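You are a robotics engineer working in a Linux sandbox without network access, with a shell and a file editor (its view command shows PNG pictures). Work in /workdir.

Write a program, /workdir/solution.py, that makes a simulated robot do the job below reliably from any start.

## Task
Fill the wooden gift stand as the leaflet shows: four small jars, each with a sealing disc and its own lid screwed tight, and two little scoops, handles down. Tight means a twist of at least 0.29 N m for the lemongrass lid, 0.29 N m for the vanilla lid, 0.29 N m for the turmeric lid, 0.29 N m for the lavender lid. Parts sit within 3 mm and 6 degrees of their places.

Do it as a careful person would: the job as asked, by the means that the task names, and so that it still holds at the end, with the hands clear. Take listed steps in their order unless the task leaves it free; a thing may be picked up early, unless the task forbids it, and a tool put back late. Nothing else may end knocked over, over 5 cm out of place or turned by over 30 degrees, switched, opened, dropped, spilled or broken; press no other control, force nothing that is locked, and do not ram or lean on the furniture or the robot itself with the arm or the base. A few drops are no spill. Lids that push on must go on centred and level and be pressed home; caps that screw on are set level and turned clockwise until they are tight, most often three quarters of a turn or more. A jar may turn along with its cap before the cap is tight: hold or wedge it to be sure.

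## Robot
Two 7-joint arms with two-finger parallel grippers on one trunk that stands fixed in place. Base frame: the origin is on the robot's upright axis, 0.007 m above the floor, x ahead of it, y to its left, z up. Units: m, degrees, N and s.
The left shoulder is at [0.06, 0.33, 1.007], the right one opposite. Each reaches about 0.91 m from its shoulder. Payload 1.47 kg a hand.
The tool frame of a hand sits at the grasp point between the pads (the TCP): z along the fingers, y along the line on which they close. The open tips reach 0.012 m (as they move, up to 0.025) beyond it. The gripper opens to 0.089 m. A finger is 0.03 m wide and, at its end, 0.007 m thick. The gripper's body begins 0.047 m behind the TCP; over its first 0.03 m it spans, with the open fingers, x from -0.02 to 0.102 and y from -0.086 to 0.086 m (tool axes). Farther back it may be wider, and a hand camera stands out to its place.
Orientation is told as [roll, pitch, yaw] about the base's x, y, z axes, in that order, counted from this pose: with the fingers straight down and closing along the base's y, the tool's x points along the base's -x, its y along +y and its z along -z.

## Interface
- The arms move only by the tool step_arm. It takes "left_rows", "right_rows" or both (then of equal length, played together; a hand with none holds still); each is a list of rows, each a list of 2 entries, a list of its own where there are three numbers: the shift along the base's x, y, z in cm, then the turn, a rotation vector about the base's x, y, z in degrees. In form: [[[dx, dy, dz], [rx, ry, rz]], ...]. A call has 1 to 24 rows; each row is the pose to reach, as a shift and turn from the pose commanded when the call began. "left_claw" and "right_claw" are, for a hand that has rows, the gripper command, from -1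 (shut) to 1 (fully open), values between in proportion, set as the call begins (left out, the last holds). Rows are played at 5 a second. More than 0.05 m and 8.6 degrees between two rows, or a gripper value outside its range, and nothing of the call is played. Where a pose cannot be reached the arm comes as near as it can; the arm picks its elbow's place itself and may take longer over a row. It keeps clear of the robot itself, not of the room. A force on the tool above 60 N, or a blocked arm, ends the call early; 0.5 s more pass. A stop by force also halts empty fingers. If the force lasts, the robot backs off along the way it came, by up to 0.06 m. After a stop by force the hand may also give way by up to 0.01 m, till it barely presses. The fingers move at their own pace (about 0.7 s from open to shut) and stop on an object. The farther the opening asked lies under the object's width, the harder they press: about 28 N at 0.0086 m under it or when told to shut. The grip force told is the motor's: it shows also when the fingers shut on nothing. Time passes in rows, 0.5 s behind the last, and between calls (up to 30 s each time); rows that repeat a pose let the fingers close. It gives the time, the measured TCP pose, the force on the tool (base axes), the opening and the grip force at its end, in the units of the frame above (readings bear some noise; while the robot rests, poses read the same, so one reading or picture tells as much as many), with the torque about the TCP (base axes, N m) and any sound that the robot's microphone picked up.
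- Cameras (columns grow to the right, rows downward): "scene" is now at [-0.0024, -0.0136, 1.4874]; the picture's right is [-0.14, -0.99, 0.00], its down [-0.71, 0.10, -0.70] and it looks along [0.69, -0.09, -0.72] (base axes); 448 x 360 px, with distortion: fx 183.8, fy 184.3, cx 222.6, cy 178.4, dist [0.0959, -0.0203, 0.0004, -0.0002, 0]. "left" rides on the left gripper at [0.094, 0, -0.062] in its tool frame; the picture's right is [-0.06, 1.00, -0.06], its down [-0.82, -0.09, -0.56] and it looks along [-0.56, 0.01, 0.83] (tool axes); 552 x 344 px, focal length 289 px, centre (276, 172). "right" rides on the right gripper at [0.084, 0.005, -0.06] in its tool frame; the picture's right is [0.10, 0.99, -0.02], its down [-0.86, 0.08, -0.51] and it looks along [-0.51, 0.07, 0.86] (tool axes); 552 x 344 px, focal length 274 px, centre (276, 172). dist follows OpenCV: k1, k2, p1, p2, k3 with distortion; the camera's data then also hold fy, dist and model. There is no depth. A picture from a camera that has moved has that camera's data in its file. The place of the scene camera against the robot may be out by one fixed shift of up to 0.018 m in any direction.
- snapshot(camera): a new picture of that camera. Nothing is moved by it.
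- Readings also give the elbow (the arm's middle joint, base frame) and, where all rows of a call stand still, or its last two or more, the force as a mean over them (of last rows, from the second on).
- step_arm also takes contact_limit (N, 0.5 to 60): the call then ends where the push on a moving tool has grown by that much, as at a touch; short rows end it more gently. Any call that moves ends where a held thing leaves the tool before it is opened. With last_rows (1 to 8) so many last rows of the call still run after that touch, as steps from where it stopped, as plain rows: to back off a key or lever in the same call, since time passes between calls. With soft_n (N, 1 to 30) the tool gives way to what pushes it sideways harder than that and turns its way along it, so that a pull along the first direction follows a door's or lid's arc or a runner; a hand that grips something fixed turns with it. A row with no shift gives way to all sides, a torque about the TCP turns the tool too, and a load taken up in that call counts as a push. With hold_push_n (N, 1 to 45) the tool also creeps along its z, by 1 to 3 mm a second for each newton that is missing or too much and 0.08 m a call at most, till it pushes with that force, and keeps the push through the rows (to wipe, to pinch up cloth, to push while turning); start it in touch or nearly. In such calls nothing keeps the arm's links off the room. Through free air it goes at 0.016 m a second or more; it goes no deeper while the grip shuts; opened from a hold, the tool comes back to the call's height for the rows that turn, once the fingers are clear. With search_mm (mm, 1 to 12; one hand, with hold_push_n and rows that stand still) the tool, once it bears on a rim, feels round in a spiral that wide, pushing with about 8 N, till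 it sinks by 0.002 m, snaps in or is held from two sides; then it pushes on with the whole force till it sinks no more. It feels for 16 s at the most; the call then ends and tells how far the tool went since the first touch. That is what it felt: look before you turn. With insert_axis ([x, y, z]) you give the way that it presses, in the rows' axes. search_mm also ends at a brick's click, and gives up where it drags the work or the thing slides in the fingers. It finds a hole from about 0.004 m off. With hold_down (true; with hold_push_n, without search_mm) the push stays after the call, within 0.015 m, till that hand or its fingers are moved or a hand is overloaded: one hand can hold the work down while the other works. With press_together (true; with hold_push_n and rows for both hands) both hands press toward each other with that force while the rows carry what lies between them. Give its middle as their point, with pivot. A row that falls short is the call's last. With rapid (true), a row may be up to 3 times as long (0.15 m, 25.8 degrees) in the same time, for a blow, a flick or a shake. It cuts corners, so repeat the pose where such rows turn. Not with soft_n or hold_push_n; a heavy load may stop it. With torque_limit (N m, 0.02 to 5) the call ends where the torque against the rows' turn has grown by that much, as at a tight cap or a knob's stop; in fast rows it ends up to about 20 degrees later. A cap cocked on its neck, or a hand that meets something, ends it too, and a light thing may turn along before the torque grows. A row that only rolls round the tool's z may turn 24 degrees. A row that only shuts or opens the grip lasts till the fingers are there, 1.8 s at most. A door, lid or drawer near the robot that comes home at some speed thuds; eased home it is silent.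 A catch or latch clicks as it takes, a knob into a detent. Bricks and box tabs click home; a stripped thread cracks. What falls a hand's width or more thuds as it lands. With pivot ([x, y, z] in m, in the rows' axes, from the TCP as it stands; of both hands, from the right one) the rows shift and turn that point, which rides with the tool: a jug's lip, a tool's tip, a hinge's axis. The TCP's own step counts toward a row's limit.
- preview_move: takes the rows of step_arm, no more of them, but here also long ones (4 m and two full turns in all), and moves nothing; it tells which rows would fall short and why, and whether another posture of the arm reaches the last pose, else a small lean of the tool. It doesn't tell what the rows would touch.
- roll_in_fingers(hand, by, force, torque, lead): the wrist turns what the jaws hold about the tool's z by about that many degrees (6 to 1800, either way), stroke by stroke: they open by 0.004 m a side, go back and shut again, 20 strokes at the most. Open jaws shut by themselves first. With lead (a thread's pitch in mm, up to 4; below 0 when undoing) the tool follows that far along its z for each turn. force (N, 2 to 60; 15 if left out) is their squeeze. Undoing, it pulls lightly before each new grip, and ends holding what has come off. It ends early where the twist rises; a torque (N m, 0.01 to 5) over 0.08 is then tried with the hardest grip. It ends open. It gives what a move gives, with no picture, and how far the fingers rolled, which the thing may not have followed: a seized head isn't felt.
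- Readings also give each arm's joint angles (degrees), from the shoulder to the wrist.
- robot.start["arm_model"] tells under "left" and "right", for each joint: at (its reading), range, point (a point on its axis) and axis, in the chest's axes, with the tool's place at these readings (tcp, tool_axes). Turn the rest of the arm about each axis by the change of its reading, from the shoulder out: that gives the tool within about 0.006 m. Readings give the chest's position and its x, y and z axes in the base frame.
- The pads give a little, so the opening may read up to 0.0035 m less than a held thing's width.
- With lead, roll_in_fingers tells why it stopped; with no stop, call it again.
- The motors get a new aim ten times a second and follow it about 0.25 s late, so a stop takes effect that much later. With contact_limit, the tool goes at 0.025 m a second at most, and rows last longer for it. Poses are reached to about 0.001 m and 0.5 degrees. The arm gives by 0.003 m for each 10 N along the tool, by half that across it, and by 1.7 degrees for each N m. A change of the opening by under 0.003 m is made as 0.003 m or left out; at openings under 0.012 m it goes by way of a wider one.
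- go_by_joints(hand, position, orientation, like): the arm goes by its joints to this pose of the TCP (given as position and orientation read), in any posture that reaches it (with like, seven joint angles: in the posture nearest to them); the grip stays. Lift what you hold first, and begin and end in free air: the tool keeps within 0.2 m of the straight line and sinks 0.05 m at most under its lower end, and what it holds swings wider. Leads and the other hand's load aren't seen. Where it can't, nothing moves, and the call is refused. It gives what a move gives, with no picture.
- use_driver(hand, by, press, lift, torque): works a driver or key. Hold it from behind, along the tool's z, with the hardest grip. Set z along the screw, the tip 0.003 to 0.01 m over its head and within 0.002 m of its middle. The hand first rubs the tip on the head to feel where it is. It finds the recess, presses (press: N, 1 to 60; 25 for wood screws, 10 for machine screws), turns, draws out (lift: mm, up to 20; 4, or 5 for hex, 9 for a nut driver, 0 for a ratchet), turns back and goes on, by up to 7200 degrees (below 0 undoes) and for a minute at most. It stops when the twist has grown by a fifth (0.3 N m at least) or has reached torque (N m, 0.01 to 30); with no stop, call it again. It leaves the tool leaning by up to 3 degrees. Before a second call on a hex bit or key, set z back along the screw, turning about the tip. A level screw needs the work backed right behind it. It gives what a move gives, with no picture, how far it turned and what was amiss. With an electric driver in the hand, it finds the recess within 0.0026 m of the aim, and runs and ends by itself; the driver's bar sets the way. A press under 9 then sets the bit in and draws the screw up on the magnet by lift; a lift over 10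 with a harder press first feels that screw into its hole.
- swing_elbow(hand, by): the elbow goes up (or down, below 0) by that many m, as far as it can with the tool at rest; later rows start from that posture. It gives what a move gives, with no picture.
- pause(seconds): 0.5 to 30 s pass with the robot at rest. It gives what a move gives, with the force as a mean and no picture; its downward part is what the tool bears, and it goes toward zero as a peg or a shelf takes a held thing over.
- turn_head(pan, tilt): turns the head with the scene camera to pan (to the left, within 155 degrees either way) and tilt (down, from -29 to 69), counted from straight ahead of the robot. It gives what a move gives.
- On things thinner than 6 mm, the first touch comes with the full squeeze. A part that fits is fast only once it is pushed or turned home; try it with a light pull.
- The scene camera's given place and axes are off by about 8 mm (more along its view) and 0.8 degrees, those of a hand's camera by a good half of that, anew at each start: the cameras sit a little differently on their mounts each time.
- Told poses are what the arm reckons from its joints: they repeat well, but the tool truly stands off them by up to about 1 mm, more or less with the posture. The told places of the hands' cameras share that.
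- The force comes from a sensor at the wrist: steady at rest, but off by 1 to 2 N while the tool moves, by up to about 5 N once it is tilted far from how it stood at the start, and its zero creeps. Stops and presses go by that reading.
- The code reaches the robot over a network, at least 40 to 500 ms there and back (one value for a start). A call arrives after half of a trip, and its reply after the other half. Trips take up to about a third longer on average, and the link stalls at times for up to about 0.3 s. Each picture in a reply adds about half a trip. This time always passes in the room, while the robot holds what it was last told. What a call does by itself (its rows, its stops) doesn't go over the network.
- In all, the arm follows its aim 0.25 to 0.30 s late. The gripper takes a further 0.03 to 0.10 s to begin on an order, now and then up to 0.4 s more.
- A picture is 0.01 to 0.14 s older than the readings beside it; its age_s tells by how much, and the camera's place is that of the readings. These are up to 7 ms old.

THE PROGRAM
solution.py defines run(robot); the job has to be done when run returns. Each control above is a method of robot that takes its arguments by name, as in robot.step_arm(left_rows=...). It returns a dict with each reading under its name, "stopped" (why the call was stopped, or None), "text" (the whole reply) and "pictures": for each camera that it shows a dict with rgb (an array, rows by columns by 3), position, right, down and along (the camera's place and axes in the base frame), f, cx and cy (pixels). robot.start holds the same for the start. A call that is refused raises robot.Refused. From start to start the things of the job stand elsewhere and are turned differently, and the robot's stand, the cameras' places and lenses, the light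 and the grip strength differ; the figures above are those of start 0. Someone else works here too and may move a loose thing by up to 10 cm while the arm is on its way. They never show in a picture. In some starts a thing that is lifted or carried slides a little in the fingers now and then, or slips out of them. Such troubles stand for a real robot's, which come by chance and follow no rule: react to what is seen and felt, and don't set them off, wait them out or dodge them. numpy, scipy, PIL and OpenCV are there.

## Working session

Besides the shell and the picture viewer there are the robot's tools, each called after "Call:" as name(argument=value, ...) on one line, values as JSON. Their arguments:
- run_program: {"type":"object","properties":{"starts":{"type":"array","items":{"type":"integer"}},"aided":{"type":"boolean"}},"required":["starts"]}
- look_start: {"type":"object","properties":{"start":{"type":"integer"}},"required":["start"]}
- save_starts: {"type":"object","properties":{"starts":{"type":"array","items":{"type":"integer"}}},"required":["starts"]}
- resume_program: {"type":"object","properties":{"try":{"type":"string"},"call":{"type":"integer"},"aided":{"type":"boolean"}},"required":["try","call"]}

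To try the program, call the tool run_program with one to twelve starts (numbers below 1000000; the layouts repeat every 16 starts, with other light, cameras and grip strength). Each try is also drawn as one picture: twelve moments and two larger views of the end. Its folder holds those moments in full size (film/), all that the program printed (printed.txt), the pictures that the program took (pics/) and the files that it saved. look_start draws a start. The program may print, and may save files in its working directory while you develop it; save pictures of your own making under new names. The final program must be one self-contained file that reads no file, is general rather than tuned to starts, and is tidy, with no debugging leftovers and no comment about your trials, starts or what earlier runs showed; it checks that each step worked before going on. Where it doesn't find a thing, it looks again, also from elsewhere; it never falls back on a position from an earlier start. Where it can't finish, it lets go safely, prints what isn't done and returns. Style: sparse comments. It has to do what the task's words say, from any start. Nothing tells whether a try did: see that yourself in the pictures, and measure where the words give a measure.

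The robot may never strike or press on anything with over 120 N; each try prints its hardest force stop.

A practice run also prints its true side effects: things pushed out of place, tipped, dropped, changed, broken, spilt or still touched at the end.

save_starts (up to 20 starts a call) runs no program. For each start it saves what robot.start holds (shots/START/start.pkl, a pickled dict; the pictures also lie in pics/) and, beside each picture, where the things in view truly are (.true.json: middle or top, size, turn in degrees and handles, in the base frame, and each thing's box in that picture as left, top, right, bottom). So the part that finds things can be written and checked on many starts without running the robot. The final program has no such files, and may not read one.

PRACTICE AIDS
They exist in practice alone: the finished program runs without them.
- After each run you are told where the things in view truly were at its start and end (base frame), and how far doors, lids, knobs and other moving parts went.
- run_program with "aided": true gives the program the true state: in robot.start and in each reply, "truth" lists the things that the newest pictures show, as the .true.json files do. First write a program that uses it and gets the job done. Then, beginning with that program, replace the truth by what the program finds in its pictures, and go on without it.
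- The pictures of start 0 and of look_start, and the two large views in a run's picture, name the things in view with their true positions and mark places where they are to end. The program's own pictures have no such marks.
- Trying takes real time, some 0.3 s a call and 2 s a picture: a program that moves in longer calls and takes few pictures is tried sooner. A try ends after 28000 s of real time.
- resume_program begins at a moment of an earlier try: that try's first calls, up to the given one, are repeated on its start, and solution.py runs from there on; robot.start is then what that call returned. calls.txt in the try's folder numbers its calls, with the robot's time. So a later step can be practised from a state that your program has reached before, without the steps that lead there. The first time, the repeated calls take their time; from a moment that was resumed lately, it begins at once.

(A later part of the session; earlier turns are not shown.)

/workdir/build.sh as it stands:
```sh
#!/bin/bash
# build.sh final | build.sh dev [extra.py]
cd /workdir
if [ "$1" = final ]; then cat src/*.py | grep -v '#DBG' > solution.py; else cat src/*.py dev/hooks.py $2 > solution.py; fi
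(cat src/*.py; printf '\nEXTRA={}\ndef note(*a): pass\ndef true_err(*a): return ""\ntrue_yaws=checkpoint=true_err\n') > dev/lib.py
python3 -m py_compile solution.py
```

```bash
cd /workdir && cat src/d_room.py && cat dev/hooks.py && cat dev/c.sh && cat dev/odd.py && cat dev/pic.py
```

```text
@dataclass(frozen=True)
class Grasp:
    """A way to take a round part, in whatever place it is."""
    arm: Arm
    yaw: float
    tilt: float
    setback: float = 0.0

    def on(self, part):
        corner, touch = part.kind.grasp
        p, R = grasp_pose(corner * UP - self.setback * heading(self.yaw), self.yaw, self.tilt,
                          2 * part.kind.radius, touch)
        lean = align(UP, part.axis)
        return part.foot + lean @ p, lean @ R

    def over(self, part):
        return raised(self.on(part), part.kind.height - part.kind.grasp[0] + 0.018)

    def viewing(self, part):
        """The pose that shows the part from nearly straight above, past anything in the fingers."""
        R = attitude(self.yaw, self.tilt)
        sight = attitude(self.yaw, max(self.tilt - 24, 0))[:, 2]
        return part.top - 0.15 * sight - R @ self.arm.eye, R


@dataclass(frozen=True)
class Clasp:
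    """A way to hold a jar's body from the side, with the pads' foremost corner under its lid."""
    arm: Arm
    yaw: float
    tilt: float

    def on(self, jar, back=0.0):
        R = attitude(self.yaw, self.tilt)
        corner = jar.at(0.021 + max(back - 0.03, 0) / 2) + (0.007 - back) * heading(self.yaw)
        return corner - R @ [0.015, 0, tip_reach(2 * JAR.radius)], R


@lru_cache(maxsize=None)
def hands_crowding(yaw, tilt, clasp_tilt):
    """How near a hand on a lid comes to one that clasps the jar with a yaw of zero."""
    jar = Part(CLOSED_JAR, np.zeros(3))
    poses = Grasp(None, yaw, tilt).on(jar), Clasp(None, 0, clasp_tilt).on(jar)
    hands = [hand_points(round(2000 * kind.radius)) for kind in (LID, JAR)]
    girth = hands[0][:, 3:] + hands[1][:, 3]
    apart = cdist(*[p + hand[:, :3] @ R.T for hand, (p, R) in zip(hands, poses)]) - girth
    return crowding(apart.min())


class Body:
    """A forearm and hand in a pose, as points with the room that each needs."""

    def __init__(self, arm, pose, opening, laden=False):
        wrist, elbow, self.strain = arm.posture(pose)
        hand = hand_points(round(1000 * opening))
        self.points = np.r_[pose[0] + hand[:, :3] @ pose[1].T, np.linspace(wrist, elbow, 6)]
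        self.girth = np.r_[hand[:, 3], [0.065] * 6]
        if laden and arm.load:
            load = arm.held(pose)
            rim = np.r_[load.kind.radius * spokes(load.axis, 24), np.zeros((1, 3))]
            self.points = np.r_[self.points, load.at(0.01) + rim, load.at(-SPARE_HEIGHT) + rim]
            self.girth = np.r_[self.girth, np.zeros(2 * len(rim))]

    def distance(self, points):
        return (cdist(points, self.points) - self.girth).min(1)


class Room:
    """What is known of the worktop, and how the hands get about above it."""

    def __init__(self, arms):
        self.arms, self.stand, self.leaflet = arms, None, None
        self.loose, self.tried = [], []

    def other(self, arm):
        return next(other for other in self.arms.values() if other is not arm)

    def clearance(self, arm, pose, opening, spare=None, laden=False, also=()):
        """The least room about an arm; what stands at the point spare does not count."""
        body = Body(arm, pose, opening, laden)
        if not np.isfinite(body.strain):
            return -1.0
        points, girth = body.points, body.girth
        if not self.stand:
            return float((points[:, 2] - girth).min()) - WORKTOP_GUESS - 0.1
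        ahead, _, height = (points - self.stand.at(0, 0, -STAND_HEIGHT)).T
        boards = height + np.where(girth > 0, -2, 1) * BOARD_HEIGHT
        things_behind = np.minimum(np.maximum(0.17 - ahead, height - 0.075), np.maximum(0.29 - ahead, height - 0.2))
        distances = [boards, things_behind, self.stand.distance(points) + 0.004]
        distances += [part.distance(points) for part in self.loose + self.stand.parts()
                      if gap(part.foot, pose[0]) < 0.4 and (spare is None or gap(part.foot, spare) > 0.012)]
        distances += [thing.distance(points) for thing in (self.leaflet, *also) if thing]
        return float((np.min(distances, 0) - girth).min())

    def cost(self, arm, pose, opening, spare=None):
        return arm.strain(pose) + crowding(self.clearance(arm, pose, opening, spare))

    def burden(self, grasp, part):
        arm, opening = grasp.arm, part.kind.opening
        burden = ((grasp.yaw - arm.bearing_of(part.foot)) / 70) ** 2 + ((grasp.tilt - 20) / 20) ** 2
        for pose in (grasp.on(part), grasp.over(part), grasp.viewing(part)):
            if np.isfinite(burden):
                burden += self.cost(arm, pose, opening, part.foot)
        repeats = sum(old.arm is arm and abs(old.yaw - grasp.yaw) <= 10 for old in self.tried)
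        return burden + 100 * grasp.setback + 3 * repeats

    def grasps(self, arm, part, tilt, setback=0.0):
        """The burden of each way to face a part."""
        yaws = 10 * (round(arm.bearing_of(part.foot) / 10) + np.arange(-11, 12))
        return {grasp: self.burden(grasp, part) for grasp in (Grasp(arm, yaw, tilt, setback) for yaw in yaws)}

    def plan(self, part, seat):
        """The grasps for taking a part and for putting it home."""
        best, least = None, np.inf
        for arm in sorted(self.arms.values(), key=lambda arm: gap(arm.shoulder, part.foot)):
            for tilt, setback in product(range(15, 51, 5), (0.0, 0.006) if part.kind is SCOOP else (0.0,)):
                takes, puts = self.grasps(arm, part, tilt, setback), self.grasps(arm, seat, tilt, setback)
                if part.kind is LID:
                    puts = {g: puts[g] + sum(min(puts.get(replace(g, yaw=g.yaw - by), 5), 5) for by in (20, 40, 60))
                            for g in puts}
                take, put = min(takes, key=takes.get), min(puts, key=puts.get)
                if takes[take] + puts[put] < least:
                    best, least = (take, put), takes[take] + puts[put]
            if least < 8:
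                break
        if not best:
            raise Trouble(f"no hand can get at the {part.kind}")
        self.tried += best
        note("plan", part.kind, part.flavour, best[0].arm.side, best[0].tilt, best[0].yaw, best[1].yaw, best[0].setback, round(least, 1), "clear", round(1000 * self.clearance(best[0].arm, best[0].on(part), part.kind.opening, part.foot), 1))  #DBG
        return best

    def plan_look(self, part):
        burdens = {}
        for arm, tilt in product(self.arms.values(), (20, 30, 40, 50)):
            burdens.update(self.grasps(arm, part, tilt))
        return min(burdens, key=burdens.get)

    def plan_twist(self, jar):
        """A grasp on the lid, how far to lift the jar by it, and the other hand's hold on the jar."""
        best, least = None, 80
        for arm, other in permutations(self.arms.values()):
            grasps = {}
            for tilt in range(40, 61, 5):
                burdens = self.grasps(arm, jar, tilt)
                grasps.update({g: (burdens[g] + burdens.get(replace(g, yaw=g.yaw - TWIST_STROKE), np.inf)) / 4
                               for g in burdens})
            for lift, tilt, yaw in product((0.027, 0.035, 0.045, 0.06, 0.08), (60, 65, 70, 75), range(10, 151, 10)):
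                clasp, lifted = Clasp(other, -other.outward * yaw, tilt), replace(jar, foot=jar.at(lift))
                burden = 120 * lift + sum(self.cost(other, clasp.on(lifted, back), CLASP_OPENING, jar.foot)
                                          for back in (0, 0.03, CLASP_APPROACH)) / 2
                for grasp in grasps:
                    cost, facing = burden + grasps[grasp], (grasp.yaw - clasp.yaw) % 360
                    if cost < least and abs(facing - TWIST_STROKE / 2 - 180) <= 60:
                        cost += max(hands_crowding(facing - by, grasp.tilt, tilt) for by in (0, TWIST_STROKE))
                        if cost < least:
                            best, least = (grasp, lift, clasp), cost
        if not best:
            raise Trouble("there is no room for both hands at the jar")
        self.tried += [best[0]] * 2
        note("twistplan", best[0].arm.side, best[0].tilt, best[0].yaw, 1000 * best[1], best[2].tilt, best[2].yaw, round(least, 1))  #DBG
        return best

    def routes(self, arm, goal):
        start = arm.aim
        yield [goal]
        for lift in (0.0, 0.015, 0.03, 0.05, 0.08, 0.12):
            level = max(start[0][2], goal[0][2]) + lift
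            yield [raised(pose, level - pose[0][2]) for pose in (start, goal)] + [goal]
        middle = self.stand.centre if self.stand else goal[0]
        for lift, back in product((0.0, 0.04, 0.1), (0.08, 0.16)):
            level = max(start[0][2], goal[0][2], middle[2] + 0.12) + lift
            hub = flat(middle - back * heading(arm.bearing_of(middle))) + level * UP
            turning = [(hub, R) for R in (start[1], attitude(arm.bearing_of(hub), 15), goal[1])]
            for way in (turning[1:2], turning):
                yield [raised(start, lift), *way, raised(goal, lift), goal]

    def travel(self, arm, goal, opening=None):
        """Takes a hand to a pose by the first way that is clear."""
        openings, other = {arm.opening, arm.opening if opening is None else opening}, self.other(arm)
        also = [] if other.resting else [Body(other, other.aim, other.opening, laden=True)]

        def room(pose):
            return min(self.clearance(arm, pose, width, laden=True, also=also) for width in openings)

        enough, best, most = min(0.012, room(arm.aim) - 0.001, room(goal) - 0.001), None, -0.5
        for route in self.routes(arm, goal):
            least = min(map(room, path(arm.aim, route, 0.01)))
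            if least > most:
                best, most = route, least
            if least >= enough:
                break
        if most < enough: note("tight route", most, enough)  #DBG
        if not best or most < min(enough, 0.003):
            raise Trouble("there is no clear way for the hand")
        stopped = arm.move(*best, step=0.025 if arm.load else 0.04, opening=opening)
        if stopped:
            raise Trouble(f"the hand was stopped on its way: {stopped}")
        if np.linalg.norm(arm.pose[0] - goal[0]) > 0.004:
            arm.rebase()
            raise Trouble("the hand fell short of its goal")

    def park(self, arm):
        try:
            if not arm.resting:
                self.travel(arm, arm.rest)
        except Trouble:
            arm.move(raised(arm.aim, 0.15), contact_limit=10)
            if arm.pose[0][2] < arm.rest[0][2] - 0.15:
                raise
        if not arm.resting or abs(arm.read("joint angles")[2]) > 20:
            arm.unwind()

    def look_at(self, arm, point, distance, yaw, tilt, spin=0.0):
        """A view of point from about this direction, or None if the arm cannot get there."""
        def pose(veer, lean, more):
            R = attitude(yaw + veer, lean, spin)
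            return point - R @ (arm.eye + (distance + more) * arm.gaze), R

        costs = {(veer, lean, more): self.cost(arm, pose(veer, lean, more), FULL_OPENING)
                 + (veer / 20) ** 2 + ((lean - tilt) / 10) ** 2 + 20 * more
                 for veer, lean, more in product(range(-40, 41, 20), range(0, 61, 4), (0, 0.08))}
        choice = min(costs, key=costs.get)
        if not np.isfinite(costs[choice]):
            return None
        self.park(self.other(arm))
        self.travel(arm, pose(*choice))
        if not arm.load and arm.opening < 0.05:
            arm.grip(FULL_OPENING)
        return arm.look()


def crowding(room):
    if room < 0.001:
        return np.inf
    return (max(0.010 - room, 0) / 0.002) ** 2 + (max(0.025 - room, 0) / 0.025) ** 2


# ---------------------------------------------------------------- development only
import pickle, time, traceback
np.set_printoptions(precision=4, suppress=True, linewidth=200)
_LOG = open('log.txt', 'w'); _CALLS = open('mycalls.txt', 'w'); _W = None; EXTRA = {}
def note(*a):
    s = ' '.join(f'{x:.4f}' if isinstance(x, (float, np.floating)) else str(x) for x in a)
    for f in (_LOG, _CALLS): f.write(f'[{_W.n if _W else 0}] {s}\n'); f.flush()
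class _Wrap:
    def __init__(s, r):
        s.r = r; s.Refused = r.Refused; s.start = dict(r.start); s.truth = s.start.pop('truth', None) or []; s.n = 0; s.state = {k: v for k, v in s.start.items() if k != 'pictures'}; s.pics = []
        s.known = {}
        for t in s.truth: s.known[t['name']] = t
    def __getattr__(s, name):
        f = getattr(s.r, name)
        def g(**kw):
            o = f(**kw); s.n += 1
            t = o.pop('truth', None)
            if t:
                s.truth = t
                for x in t: s.known[x['name']] = x
            s.state.update({k: v for k, v in o.items() if k not in ('pictures', 'text')})
            if name == 'snapshot':
                p = o['pictures'][kw['camera']]
                s.pics.append(dict(n=s.n, side=kw['camera'], state=dict(s.state), truth=s.truth, pic=dict(p, rgb=cv2.imencode('.png', p['rgb'])[1])))
                _CALLS.write(f'{s.n} snap {kw["camera"]} #{len(s.pics)-1}\n')
            elif name != 'preview_move':
                h = kw.get('hand') or ('left' if 'left_rows' in kw else 'right'); l = s.state
                near = min(s.truth, key=lambda x: np.linalg.norm(np.array(x['centre']) - l[h + '_position'] + [0, 0, .02]), default=None)
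                tr = f"{near['name'][-10:]} {near['centre']} y{near['yaw']:.0f} t{near['tilt']}" if near and np.linalg.norm(np.array(near['centre']) - l[h + '_position']) < .08 else ''
                opts = {k: (len(v) if k.endswith('rows') else np.round(v, 3).tolist()) for k, v in kw.items() if k not in ('hand', 'pivot', 'insert_axis')}
                snd = [x for x in o['text'].split('\n') if not x.startswith(('left', 'right', 'chest', 'head', 'clock', 'stopped', 'stops so far', 'hardest press'))]
                _CALLS.write(f"{s.n} {l['clock']} {h[0]} {'' if name == 'step_arm' else name} {list(opts.values())} {l[h+'_position']} {l[h+'_orientation']} F{l[h+'_contact_force']} T{l[h+'_wrist_torque'][2]} w{l[h+'_grip_width']}/{l[h+'_gripper_force']} q{[round(q) for q in l[h+'_joint angles']]} {tr} {(o['stopped'] or '')[11:90]} {snd or ''}\n")
                if snd: note('SOUND', snd)
                if o['stopped'] and 'as much as was asked' not in o['stopped']: note('STOP', o['stopped'][:110])
            _CALLS.flush()
            return o
        return g
def true_err(name, foot):
    name = str(name); name = 'jar' if name == 'closed jar' else name
    c = [x for x in (_W.truth if _W else []) if x['name'].endswith(name) and not x['name'].startswith(('glass', 'shea', 'flour'))]
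    if not c: return ''
    x = min(c, key=lambda x: gap(x['centre'], foot))
    return f"ERR {np.round(1000*(np.array(foot)-[*x['centre'][:2], x['foot_top_z'][name=='stand']]),1)} t{x['tilt']} {x['name'].replace('small ','')[:4]}"
def true_yaws(foot):
    return ' '.join(f"{x['name'][-3:]}{x['yaw']:.0f}" for x in _W.truth if gap(x['centre'], foot) < .01 and x['name'][-3:] in ('jar', 'lid'))
KINDS = dict(JAR=JAR, DISC=DISC, LID=LID, CLOSED_JAR=CLOSED_JAR, SCOOP=SCOOP)
class _P(pickle.Pickler):
    def persistent_id(s, o):
        if o is _W: return '_W'
        if isinstance(o, Kind): return next(k for k, v in KINDS.items() if v is o)
        if isinstance(o, type) and globals().get(o.__name__) is o and o.__module__ == Kind.__module__: return o.__name__
class _U(pickle.Unpickler):
    def persistent_load(s, k): return globals()[k]
def checkpoint(job, name):
    note('==', name)
    with open(f'ck_{_W.n}.pkl', 'wb') as f: _P(f).dump((job, EXTRA))
def restore(run, n):
    job, extra = _U(open(f'/workdir/runs/{run}/ck_{n}.pkl', 'rb')).load(); EXTRA.update(extra)
    _W.start = pickle.load(open(f'/workdir/runs/{run}/data.pkl', 'rb'))['start']; _W.n = n
    _W.state.update({k: v for k, v in job.arms['left'].readings.items() if k not in ('pictures', 'text')})
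    return job
_run = run
def print(*a): note('PRINT', *a)
def run(robot):
    global _W
    _W = _Wrap(robot); t = time.time()
    try: (globals().get('dev_run') or _run)(_W)
    except Exception: note('CRASH', traceback.format_exc()); print('CRASH')
    finally:
        note('END real', round(time.time() - t), 'cpu', round(time.process_time()), 'pics', len(_W.pics))
        pickle.dump(dict(start={k: v for k, v in _W.start.items() if k != 'pictures'}, pics=_W.pics, known=_W.known, extra=globals().get('EXTRA')), open('data.pkl', 'wb'))
#!/bin/bash
# c.sh run first last : compact calls + notes
awk -v a=$2 -v b=$3 '{n=$1; gsub(/[\[\]]/,"",n); if (n+0>=a && n+0<=b) print}' /workdir/runs/$1/mycalls.txt | grep -v -E "SOUND|STOP| snap |${4:-XXXX}" | sed -E 's/^([0-9]+) [0-9.]+ /\1 /; s/ q\[[^]]*\]//; s/\[.(stops|hardest).*//; s/, / /g; s/0\.([0-9])/.\1/g; s/ +/ /g; s/\((left|right) hand\): the//; s/force on the tool changed.*/TOUCH/; s/held thing left.*/LEFT/' | cut -c1-165
import sys,re,glob,numpy as np
def vecs(l): return [np.array(x.split(),float) for x in re.findall(r'\[([-\d. e]+ [-\d. e]+)\]',l)]
for run in sys.argv[2:]:
    print('##',run); L=open(run+'/log.txt').read().split('\n')
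    for i,l in enumerate(L):
        w=l.split()
        if len(w)<3 or w[1] not in sys.argv[1].split(','): continue
        v=vecs(l); t=re.search(r' t(\d+) ',l); t=int(t[1]) if t else 0; odd=True
        if w[1]=='load':
            f=vecs(L[i-1]); odd=v and (abs(v[-1]).max()>2.2 or t>2) or (len(f)==1 and abs(f[0]).max()>2.5)
            if odd: l=l+' <'+L[i-1].split('follow')[-1]
        if w[1]=='take': odd=v and abs(v[-1]).max()>1.8 or t>2
        if w[1]=='inspect': odd=abs(v[0]).max()>2 or t>2 or float(re.findall(r'\d\.\d{4}',l)[0])<.6
        if w[1]=='track': odd=float(w[2])<.6 or abs(v[0]).max()>3
        if odd: print(re.sub(r' +',' ',re.sub(r'(\.\d\d)\d\d',r'\1',l))[:150])
# pic.py out half run:call[:name] ...  crops about the nearest true thing
from off import *
out,half=sys.argv[1],float(sys.argv[2]); ims=[]; C={}
for a in sys.argv[3:]:
    run,n,*nm=a.split(':'); D=C.get(run) or C.setdefault(run,Data('/workdir/runs/'+run)); i=min(range(len(D.d['pics'])),key=lambda i:abs(D.d['pics'][i]['n']-int(n))); v=D.view(i)
    c=v.tool[0]+v.tool[1]@[0,0,0.025]
    if nm and nm[0]=='full': im=cv2.resize(img(v),(513,320))
    else:
        if nm:
            g=v.place+0.15*v.axes[:,2]; c=np.array(min([x for x in v.truth if x['name'].endswith(nm[0])],key=lambda x:np.linalg.norm(x['centre']-(c+g)/2))['centre'])
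        im,_=crop(v,c,half,320)
    im=np.ascontiguousarray(im[::-1,::-1]); cv2.putText(im,f'{run[-7:]}:{v.n}',(3,12),0,0.45,(0,255,255)); ims.append(im)
tile(ims,min(len(ims),4 if ims[0].shape[1]<400 else 3),out)
```

```bash
cd /workdir && cat src/b_vision.py src/c_things.py && ./build.sh dev && echo built
```

```text
class View:
    """A picture from a hand's camera."""

    def __init__(self, arm, picture):
        self.arm, self.tool = arm, arm.pose
        self.rgb = picture["rgb"].astype(np.float32)
        self.told_place = np.array(picture["position"], float)
        self.told_axes = np.stack([picture["right"], picture["down"], picture["along"]], 1)
        self.focal, self.centre = picture["f"], np.array([picture["cx"], picture["cy"]])
        self.correct(arm.camera_fix)
        self.free = np.ones(self.rgb.shape[:2], np.uint8)
        for spans in finger_boxes(arm.opening):
            self.hide(self.tool[0] + np.array(list(product(*spans))) @ self.tool[1].T)

    def correct(self, fix):
        self.place = self.told_place + self.told_axes @ fix[:3]
        self.axes = self.told_axes @ turn(fix[3:])

    def hide(self, corners):
        outline = cv2.convexHull(np.round(self.project(corners)).astype(np.int32))
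        self.free = self.free.copy()
        cv2.fillConvexPoly(self.free, outline, 0)
        cv2.polylines(self.free, [outline], True, 0, 7)

    def project(self, points):
        local = (points - self.place) @ self.axes
        pixels = self.centre + self.focal * local[..., :2] / np.maximum(local[..., 2:], 0.005)
        return np.clip(pixels, -5000, 5000)

    def pick(self, pixels, image):
        at = pixels.astype(np.float32)
        values = cv2.remap(image, at, None, cv2.INTER_LINEAR, borderMode=cv2.BORDER_REPLICATE)
        return values, cv2.remap(self.free, at, None, cv2.INTER_NEAREST) > 0

    def sample(self, points):
        """Colours at a grid of points, and which of the points are in view."""
        return self.pick(self.project(points), self.rgb)

    def cross(self, edges):
        """Where short pieces of edge appear, and the way across each."""
        start, end = np.moveaxis(self.project(edges), -2, 0)
        across = (end - start)[..., ::-1] * [1, -1]
        return start, across / (np.linalg.norm(across, axis=-1, keepdims=True) + 1e-9)

    @cached_property
    def grain(self):
        return np.stack(edge_field(self.rgb), -1)

    def match(self, edges):
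        """For many outlines at once, how well each piece runs along an edge of the picture."""
        at, across = self.cross(edges)
        grain, seen = self.pick(at, self.grain)
        x, y = across[..., 0], across[..., 1]
        return (grain[..., 0] * (y * y - x * x) + grain[..., 1] * 2 * x * y) * seen, seen

    def trace(self, edges, reach, lit):
        """The picture's edge next to each piece. With lit, only edges that are lighter on the left."""
        at, across = self.cross(edges)
        reach = max(reach * self.focal / np.linalg.norm(edges[:, 0].mean(0) - self.place), 1.2)
        offsets = np.arange(-reach - 2, reach + 2.01, 0.125)
        colours, seen = self.pick(at[:, None] + across[:, None] * offsets[:, None], self.rgb)
        slope = gaussian_filter1d(8 * colours, 4, axis=1, order=1, mode="nearest")
        slope = gaussian_filter1d(slope, 0.7, axis=0)
        strength = np.linalg.norm(slope, axis=-1)
        crest = (strength >= np.roll(strength, 1, 1)) & (strength > np.roll(strength, -1, 1))
        merit = strength * crest * (abs(offsets) <= reach) * np.exp(-0.5 * (offsets / reach) ** 2)
        if lit:
            merit *= slope.sum(-1) > 0
        good = seen.all(1) & (merit.max(1) > 2)
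        return good, (at + across * offsets[merit.argmax(1), None])[good], across[good]


def edge_field(rgb):
    """The doubled direction of the edge at each pixel, of length 1 where it is distinct."""
    log = cv2.GaussianBlur(np.log(rgb + 12), (0, 0), 0.8)
    a, b = np.gradient(log, axis=(0, 1))
    weight = 1 / ((a * a + b * b).sum(-1) + 0.04 ** 2)
    return (a * a - b * b).sum(-1) * weight, 2 * (a * b).sum(-1) * weight


def spokes(axis=UP, count=72):
    turns = np.linspace(0, 2 * np.pi, count, endpoint=False)
    return np.stack([np.cos(turns), np.sin(turns), 0 * turns], 1) @ align(UP, axis).T


def polar(centre, radii, axis=UP):
    return centre + spokes(axis)[:, None] * np.asarray(radii)[None, :, None]


def colour_of(view, centre, inner, outer, axis=UP):
    colours, seen = view.sample(polar(centre, np.linspace(inner, outer, 6), axis))
    return np.median(colours[seen], 0) if seen.mean() > 0.3 else None


def tint(rgb):
    """Red against green, yellow against blue, and brightness."""
    red, green, blue = np.log(np.asarray(rgb) + 6.0)
    return np.array([red - green, (red + green) / 2 - blue, (red + green) / 2])


class Plan:
    """A view redrawn as from straight above on a level plane, a millimetre to the pixel."""

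    def __init__(self, view, centre, half):
        steps = np.arange(-round(half * 1000), round(half * 1000) + 1) / 1000
        x, y = np.meshgrid(steps, steps, indexing="ij")
        self.points = centre + np.stack([x, y, 0 * x], -1)
        colours, seen = view.sample(self.points)
        self.seen = cv2.erode(seen.astype(np.float32), np.ones((3, 3)))
        self.edges = [self.seen * part for part in edge_field(colours)]

    def rings(self, radius, width=0.8):
        """For each pixel, how much of a circle of this radius about it runs along edges."""
        steps = np.arange(-int(radius * 1000) - 4, int(radius * 1000) + 5)
        x, y = np.meshgrid(steps, steps, indexing="ij")
        band = np.exp(-0.5 * ((np.hypot(x, y) - radius * 1000) / width) ** 2)
        band /= band.sum()
        twice = 2 * np.arctan2(y, x)

        def spread(image, kernel):
            return cv2.filter2D(image, -1, kernel.astype(np.float32), borderType=cv2.BORDER_CONSTANT)

        score = spread(self.edges[0], band * np.cos(twice)) + spread(self.edges[1], band * np.sin(twice))
        return score / np.maximum(spread(self.seen, band), 0.7)

    def peaks(self, score, least, count=20, apart=15):
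        score, found = score.copy(), []
        while len(found) < count and score.max() > least:
            i, j = np.unravel_index(score.argmax(), score.shape)
            found.append((float(score[i, j]), self.points[i, j]))
            cv2.circle(score, (int(j), int(i)), apart, 0, -1)
        return found


def circle(centre, radius, count=72):
    """Pieces of edge, each a point and a point just beyond it; the inside is on their left."""
    out = spokes(UP, count)
    return centre + np.stack([out * radius, out * radius + 0.001 * np.cross(UP, out)], 1)


def line(a, b, count):
    points = np.linspace(a, b, count + 2)[1:-1]
    return np.stack([points, points + 0.001 * unit(b - a)], 1)


def fit(views, outline, slack, reach, lit=False):
    """Shifts a model until its edges lie on those in the views.

    outline(change) gives the edges; slack tells how far each entry of change may be out.
    Returns the change and the share of the edges that was found."""
    slack = np.array(slack, float)
    x = np.zeros(len(slack))

    def misses(x):
        edges = outline(x * slack)
        return np.concatenate([((view.project(edges[good, 0]) - found) * across).sum(1)
                               for view, (good, found, across) in zip(views, traces)])

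    for within, spread in ((reach, 1.5), (max(reach * 0.6, 0.0012), 0.7), (0.0012, 0.4)):
        traces = [view.trace(outline(x * slack), within, lit) for view in views]
        if sum(good.sum() for good, _, _ in traces) < 16:
            return x * slack, 0.0
        x = least_squares(lambda x: np.r_[misses(x), 0.4 * x], x, loss="cauchy", f_scale=spread,
                          max_nfev=25).x
    return x * slack, float((abs(misses(x)) < 0.8).sum() / sum(len(good) for good, _, _ in traces))


@dataclass(eq=False)
class Part:
    kind: Kind
    foot: np.ndarray
    axis: np.ndarray = field(default_factory=UP.copy)
    flavour: str = ""
    yaw: float = 0.0
    support: float = 0.0
    tint: np.ndarray = None
    pattern: np.ndarray = None

    def at(self, height):
        return self.foot + height * self.axis

    @property
    def top(self):
        return self.at(self.kind.height)

    def upright(self):
        return replace(self, foot=self.top - self.kind.height * UP, axis=UP)

    def outline(self):
        return np.concatenate([end + self.kind.radius * spokes(self.axis) for end in (self.foot, self.top)])

    def distance(self, points):
        d = points - self.foot
        along = d @ self.axis
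        out = np.sqrt(np.maximum((d * d).sum(-1) - along ** 2, 0)) - self.kind.radius
        over = abs(along - self.kind.height / 2) - self.kind.height / 2
        return np.hypot(np.maximum(out, 0), np.maximum(over, 0)) + np.minimum(np.maximum(out, over), 0)

    def edges(self, count=72):
        """The circles that show from above; a scoop shows the slanted mouth of its bowl."""
        edges = np.concatenate([circle(z * UP, r, count) for z, r in self.kind.circles])
        if self.kind is SCOOP:
            edges = (edges + SCOOP_SLANT * UP * (edges @ heading(self.yaw))[..., None])[:, ::-1]
        return self.foot + edges @ align(UP, self.axis).T


def refine(part, views, reach=0.003, height=0.006, lean=0.0):
    """The part fitted to its edges, with its height and lean free by about so much."""
    level = part.kind.circles[0][0]

    def changed(d):
        axis = turn([d[3], d[4], 0]) @ part.axis
        return replace(part, foot=part.at(level) + d[:3] - level * axis, axis=axis, yaw=part.yaw + d[5])

    views = [view for view in views if view.sample(part.edges())[1].mean() > 0.5]
    change, support = fit(views, lambda d: changed(d).edges(), (0.02, 0.02, height, lean, lean, 40), reach,
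                          lit=part.kind is SCOOP)
    return replace(changed(change), support=support)


def search(part, views, span, rises=(0.0,), yaws=(0.0,)):
    """The part moved to where its edges show best, on a grid about its place."""
    steps = np.arange(-span, span + 1e-6, 0.001)
    shifts = np.array(list(product(steps, steps, rises)))
    found = []
    for yaw in part.yaw + np.array(yaws):
        matches = [view.match(replace(part, yaw=yaw).edges(32) + shifts[:, None, None]) for view in views]
        score = sum(m.mean(1) for m, _ in matches) / np.maximum(sum(s.mean(1) for _, s in matches), 0.6 * len(views))
        found.append(replace(part, foot=part.foot + shifts[score.argmax()], yaw=yaw, support=score.max()))
    return max(found, key=lambda part: part.support)


def filling(view, jar, half=0.013):
    """The fine pattern of what is in a jar, redrawn as from straight above."""
    steps = PATTERN_STEP * np.arange(-round(half / PATTERN_STEP), round(half / PATTERN_STEP) + 1)
    grid = steps[:, None, None] * heading(jar.yaw) + steps[:, None] * heading(jar.yaw + 90)
    colours, seen = view.sample(jar.at(FILLING_HEIGHT) + grid @ align(UP, jar.axis).T)
    grey = np.log(colours.sum(-1) + 20)
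    return np.tanh((cv2.GaussianBlur(grey, (0, 0), 1.3) - cv2.GaussianBlur(grey, (0, 0), 5)) / 0.1) * seen


def find_pattern(view, jar, span):
    """The jar moved sideways to where its pattern shows in this view."""
    score = cv2.matchTemplate(filling(view, jar, 0.013 + span), jar.pattern, cv2.TM_CCOEFF_NORMED)
    x, y = PATTERN_STEP * (np.array(np.unravel_index(score.argmax(), score.shape)) - len(score) // 2)
    return replace(jar, foot=jar.foot + x * heading(jar.yaw) + y * heading(jar.yaw + 90), support=score.max())


def follow(load, view):
    """Where a held part is in the fingers, or None if it does not show there."""
    slides = np.arange(-0.024, 0.0161, 0.001)
    if load.kind is JAR:
        found = max((find_pattern(view, replace(load, foot=load.at(slide)), 0.008) for slide in slides),
                    key=lambda jar: jar.support)
        note("follow", found.support, np.round(1000 * (found.foot - load.foot), 1))  #DBG
        stayed = gap(found.foot, load.foot) < 0.0015 and abs(found.foot[2] - load.foot[2]) < 0.003
        return None if found.support < 0.38 else load if stayed else found
    if load.kind is DISC:
        slides = slides[abs(slides) < 0.006]
    near = refine(search(load, [view], 0.001), [view], 0.0012, height=0.001)
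    found = refine(search(load, [view], 0.008, slides), [view], 0.0012, height=0.003, lean=4 * (load.kind is not DISC))
    note("follow", near.support, np.round(1000 * (near.foot - load.foot), 1), found.support, np.round(1000 * (found.foot - load.foot), 1), round(angle(found.axis, load.axis), 1))  #DBG
    if max(near.support, found.support) < 0.3:
        return None
    return found if found.support > near.support + 0.15 else load


def examine(seat, views):
    """The part that is in or at a seat, upright or caught on its rim; None if there is none."""
    kind = seat.kind
    rough = search(seat, views, 0.004, np.arange(-0.002, kind.entry + 0.003, 0.002),
                   range(0, 360, 15) if kind is SCOOP else [0])
    part = refine(rough, views, 0.002)
    if kind is not SCOOP:
        lean = np.degrees(kind.entry / 2 / kind.radius)
        caught = [replace(seat, foot=seat.at(kind.entry / 2), axis=turn(lean * heading(yaw)) @ UP)
                  for yaw in range(0, 360, 45)]
        askew = max((search(guess, views, 0.006, (-0.002, 0, 0.002)) for guess in caught), key=lambda p: p.support)
        fitted = refine(askew, views, 0.002, lean=3)
        note("examine", rough.support, part.support, askew.support, fitted.support, round(angle(fitted.axis, UP)))  #DBG
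        if askew.support + fitted.support > rough.support + part.support + 0.15:
            part = fitted
    if kind is DISC:
        speckle = np.mean([abs(filling(view, Part(JAR, part.top - FILLING_HEIGHT * UP))).mean() for view in views])
        note("speckle", speckle)  #DBG
        if speckle > 0.15:
            return None
    return part if part.support > 0.45 else None


def shade(part, views, height, inner, outer):
    """The tint of a ring on a part, freed of each camera's cast."""
    colours = [(colour_of(view, part.at(height), inner, outer, part.axis), view) for view in views]
    tints = [tint(colour) - view.arm.cast for colour, view in colours if colour is not None]
    return np.median(tints, 0) if tints else np.full(3, np.nan)


def tint_of(part, views):
    return shade(part, views, *part.kind.coloured)


def looks_right(part):
    vivid = np.hypot(part.tint[0], part.tint[1] - 0.05)
    return {DISC: vivid < 0.5, LID: vivid > 0.25, SCOOP: part.tint[1] > 0.15}.get(part.kind, True)


def name_tints(tints, palette):
    """Pairs tints with the names of a palette, each name once: {index: name}."""
    names = list(palette)
    costs = [[np.sum((TINT_WEIGHTS * (t - palette[name])) ** 2) for name in names] for t in tints]
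    return {i: names[j] for i, j in zip(*linear_sum_assignment(np.reshape(costs, (len(tints), len(names)))))}


def spot(kind, views, centre, half):
    """Upright parts of a kind about centre, up to a board's height above it; the clearest first."""
    total, seen = 0, 0
    for view, (height, radius) in product(views, kind.circles):
        plan = Plan(view, centre + (height + 0.006) * UP, half)
        score = plan.rings(radius, 2.0 if kind is SCOOP else 1.0)
        total, seen = total + maximum_filter(score, 5) * plan.seen, seen + plan.seen
    score = total / np.maximum(seen, 0.6 * len(views) * len(kind.circles))
    found = []
    for _, place in plan.peaks(score, 0.3, 14, round(1000 * kind.radius)):
        rough = search(Part(kind, flat(place) + centre[2] * UP), views, 0.006,
                       np.linspace(0, BOARD_HEIGHT, 3), range(0, 360, 20) if kind is SCOOP else [0])
        part = refine(rough, views, 0.002, lean=8 if kind in (DISC, LID) else 0)
        part = replace(part, support=(part.support + rough.support) / 2, tint=tint_of(part, views))
        part.dbg = (rough.support, part.tint[0], part.tint[1])  #DBG
        if part.support > kind.clear_enough and looks_right(part):
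            found.append(part)
    found.sort(key=lambda part: -part.support)
    return [p for i, p in enumerate(found) if all(gap(p.foot, q.foot) > 1.6 * kind.radius for q in found[:i])]


@dataclass
class Stand:
    centre: np.ndarray
    yaw: float
    sites: dict = field(default_factory=dict)
    filled: set = field(default_factory=set)

    def at(self, x, y, z=0.0):
        return self.centre + x * heading(self.yaw) + y * heading(self.yaw + 90) + z * UP

    @property
    def table(self):
        return self.centre[2] - STAND_HEIGHT

    def seat(self, kind, site):
        """A part as it sits when it is home."""
        return Part(kind, self.at(*site, kind.seat))

    @contextmanager
    def emptied(self, site, wholly=True):
        """Leaves a site out of the picture while all that was in it is in a hand."""
        taken = {entry for entry in self.filled if wholly and entry[1] == site}
        self.filled -= taken
        try:
            yield
        finally:
            self.filled |= taken

    def holds(self, part, site):
        """Tells whether a part is home."""
        miss = part.top - self.seat(part.kind, site).top
        return np.hypot(*miss[:2]) < 0.003 and miss[2] < part.kind.entry / 3

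    def parts(self):
        return [self.seat(kind, site) for kind, site in self.filled]

    def distance(self, points):
        local = (points - self.at(0, 0, -STAND_HEIGHT)) @ turn(self.yaw * UP)
        out = abs(local) - [*STAND_HALF, STAND_HEIGHT]
        return np.linalg.norm(np.maximum(out, 0), axis=-1) + np.minimum(out.max(-1), 0)

    def marks(self):
        """The circles that show on it: place on the stand and radius."""
        marks = [((*site, 0), HOLE_RADIUS) for site in HOLES if (SCOOP, site) not in self.filled]
        for site in POCKETS:
            circles = [(-DOT_DEPTH, DOT_RADIUS), (0, POCKET_RADIUS)]
            for kind in (JAR, DISC, LID):
                if (kind, site) in self.filled:
                    circles = [(kind.seat + height, radius) for height, radius in kind.circles]
            marks += [((*site, height), radius) for height, radius in circles]
        return marks

    def edges(self):
        """The edges of the wood itself, on the stand's own axes."""
        corners = [np.r_[STAND_HALF * signs, 0] for signs in ((1, 1), (-1, 1), (-1, -1), (1, -1))]
        sides = [line(corners[i - 1], corners[i], 30) for i in range(4)]
        return np.concatenate(sides + [circle(np.array(at), r, 40) for at, r in self.marks() if at[2] <= 0])


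def spot_stand(view, stand, half, yaws, least=0.55):
    """The stand, slid and turned to where its round marks are in this view."""
    @lru_cache(maxsize=None)
    def rings(height, radius):
        plan = Plan(view, stand.centre + height * UP, half)
        return maximum_filter(plan.rings(radius, 1.0), 5) * plan.seen + 0.3 * (1 - plan.seen)

    marks, best = stand.marks(), None
    for yaw in yaws:
        turned = replace(stand, yaw=yaw)
        score = sum(np.roll(rings(at[2], radius), np.round(1000 * (stand.centre - turned.at(*at))[:2]).astype(int),
                            (0, 1)) for at, radius in marks) / len(marks)
        score = cv2.blur(score, (3, 3))
        if score.max() > least:
            shift = np.array(np.unravel_index(score.argmax(), score.shape)) / 1000 - half
            best, least = replace(turned, centre=stand.centre + flat(shift)), score.max()
    if len(yaws) > 1: note("spot_stand", least)  #DBG
    return best


def refine_stand(views, stand, reach):
    edges = stand.edges()
    change, support = fit(views, lambda d: stand.centre + flat(d) + edges @ turn((stand.yaw + d[2]) * UP).T,
                          (0.01, 0.01, 5), reach)
    moved = replace(stand, centre=stand.centre + flat(change), yaw=stand.yaw + change[2])
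    shown = np.mean([view.sample(moved.centre + edges @ turn(moved.yaw * UP).T)[1] for view in views])
    return moved, support / max(shown, 0.2)


def mark_pixels(view, stand, marks, reach):
    """Where the centres of the stand's round marks appear in a view."""
    found = []
    for mark, radius in marks:
        centre, ring = stand.at(*mark), circle(np.zeros(3), radius)
        (x, y, growth), support = fit([view], lambda d: centre + flat(d) + ring * (1 + d[2]),
                                      (0.02, 0.02, 0.1), reach)
        if support > 0.6 and abs(growth) < 0.04 + 10 * reach:
            found.append((view, mark, view.project(centre + [x, y, 0])))
    return found


def calibrate(views, stand):
    """Solves for the camera's true seat on its hand together with the pose of the empty stand."""
    scale = np.array([0.005] * 3 + [0.6] * 3 + [0.03] * 3 + [5.0])

    def apply(x):
        d = x * scale
        for view in views:
            view.correct(d[:6])
        return replace(stand, centre=stand.centre + d[6:9], yaw=stand.yaw + d[9])

    def misses(x):
        moved = apply(x)
        return np.concatenate([view.project(moved.at(*mark)) - pixel for view, mark, pixel in found])

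    dots = [mark for mark in stand.marks() if mark[1] == DOT_RADIUS]
    found = [m for view in views
             for m in mark_pixels(view, spot_stand(view, stand, 0.15, [stand.yaw]) or stand, dots, 0.004)]
    x = np.zeros(10)
    for _ in range(3):
        if len({id(view) for view, _, _ in found}) < 5:
            raise Trouble("the stand's marks were not seen well enough to set up the camera")
        x = least_squares(lambda x: np.r_[misses(x), 0.3 * x], x, loss="soft_l1", f_scale=0.4).x
        moved = apply(x)
        found = [m for view in views for m in mark_pixels(view, moved, stand.marks(), 0.002)]
    note("calib", len(found), np.round(x * scale, 4), np.median(abs(misses(x))))  #DBG
    if len(found) < 5 * len(views) or np.median(abs(misses(x))) > 0.45:
        raise Trouble("the views of the stand do not agree")
    return (x * scale)[:6], moved


@dataclass
class Leaflet:
    corner: np.ndarray
    yaw: float

    def distance(self, points):
        x, y, z = ((points - self.corner) @ turn(self.yaw * UP)).T
        face = (z * LEAFLET_DEPTH - x * LEAFLET_HEIGHT) / np.hypot(LEAFLET_DEPTH, LEAFLET_HEIGHT)
        profile = np.max([face, x - LEAFLET_DEPTH - 0.01, z - LEAFLET_HEIGHT], 0)
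        side = np.maximum(-y, y - LEAFLET_WIDTH)
        outside = np.hypot(np.maximum(profile, 0), np.maximum(side, 0))
        return outside + np.minimum(np.maximum(profile, side), 0) - 0.004


def spot_leaflet(views, near):
    """A white sheet on an easel, found by its lower and its right border."""
    slope, wide = np.array([LEAFLET_DEPTH, 0, LEAFLET_HEIGHT]), np.array([0, LEAFLET_WIDTH, 0])
    border = np.r_[np.linspace(0.03, 0.6, 10)[:, None] * wide, np.linspace(0.04, 0.9, 14)[:, None] * slope]
    inward = np.r_[[unit(slope)] * 10, [unit(wide)] * 14]
    whites = [np.log(cv2.GaussianBlur(view.rgb.min(-1), (0, 0), 1) + 10) for view in views]
    leaflet = Leaflet(near, 0.0)
    for step, count, yaws in ((0.005, 40, np.arange(-24, 25, 2)), (0.001, 12, np.arange(-3, 3.1, 0.5))):
        steps = step * np.arange(-count, count + 1)
        corners, best = leaflet.corner + np.array(list(product(steps, steps, [0]))), 0.0
        for yaw in leaflet.yaw + yaws:
            score = 0
            for view, white in zip(views, whites):
                (inside, seen), (outside, also) = [
                    view.pick(view.project(corners[:, None] + (border + way * inward) @ turn(yaw * UP).T), white)
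                    for way in (step / 2 + 0.002, -step / 2 - 0.002)]
                score += (np.tanh((inside - outside) / 0.4) * (seen & also)).mean(1) / len(views)
            if score.max() > best:
                leaflet, best = Leaflet(corners[score.argmax()], yaw), score.max()
    return leaflet if best > 0.42 else None
built
```

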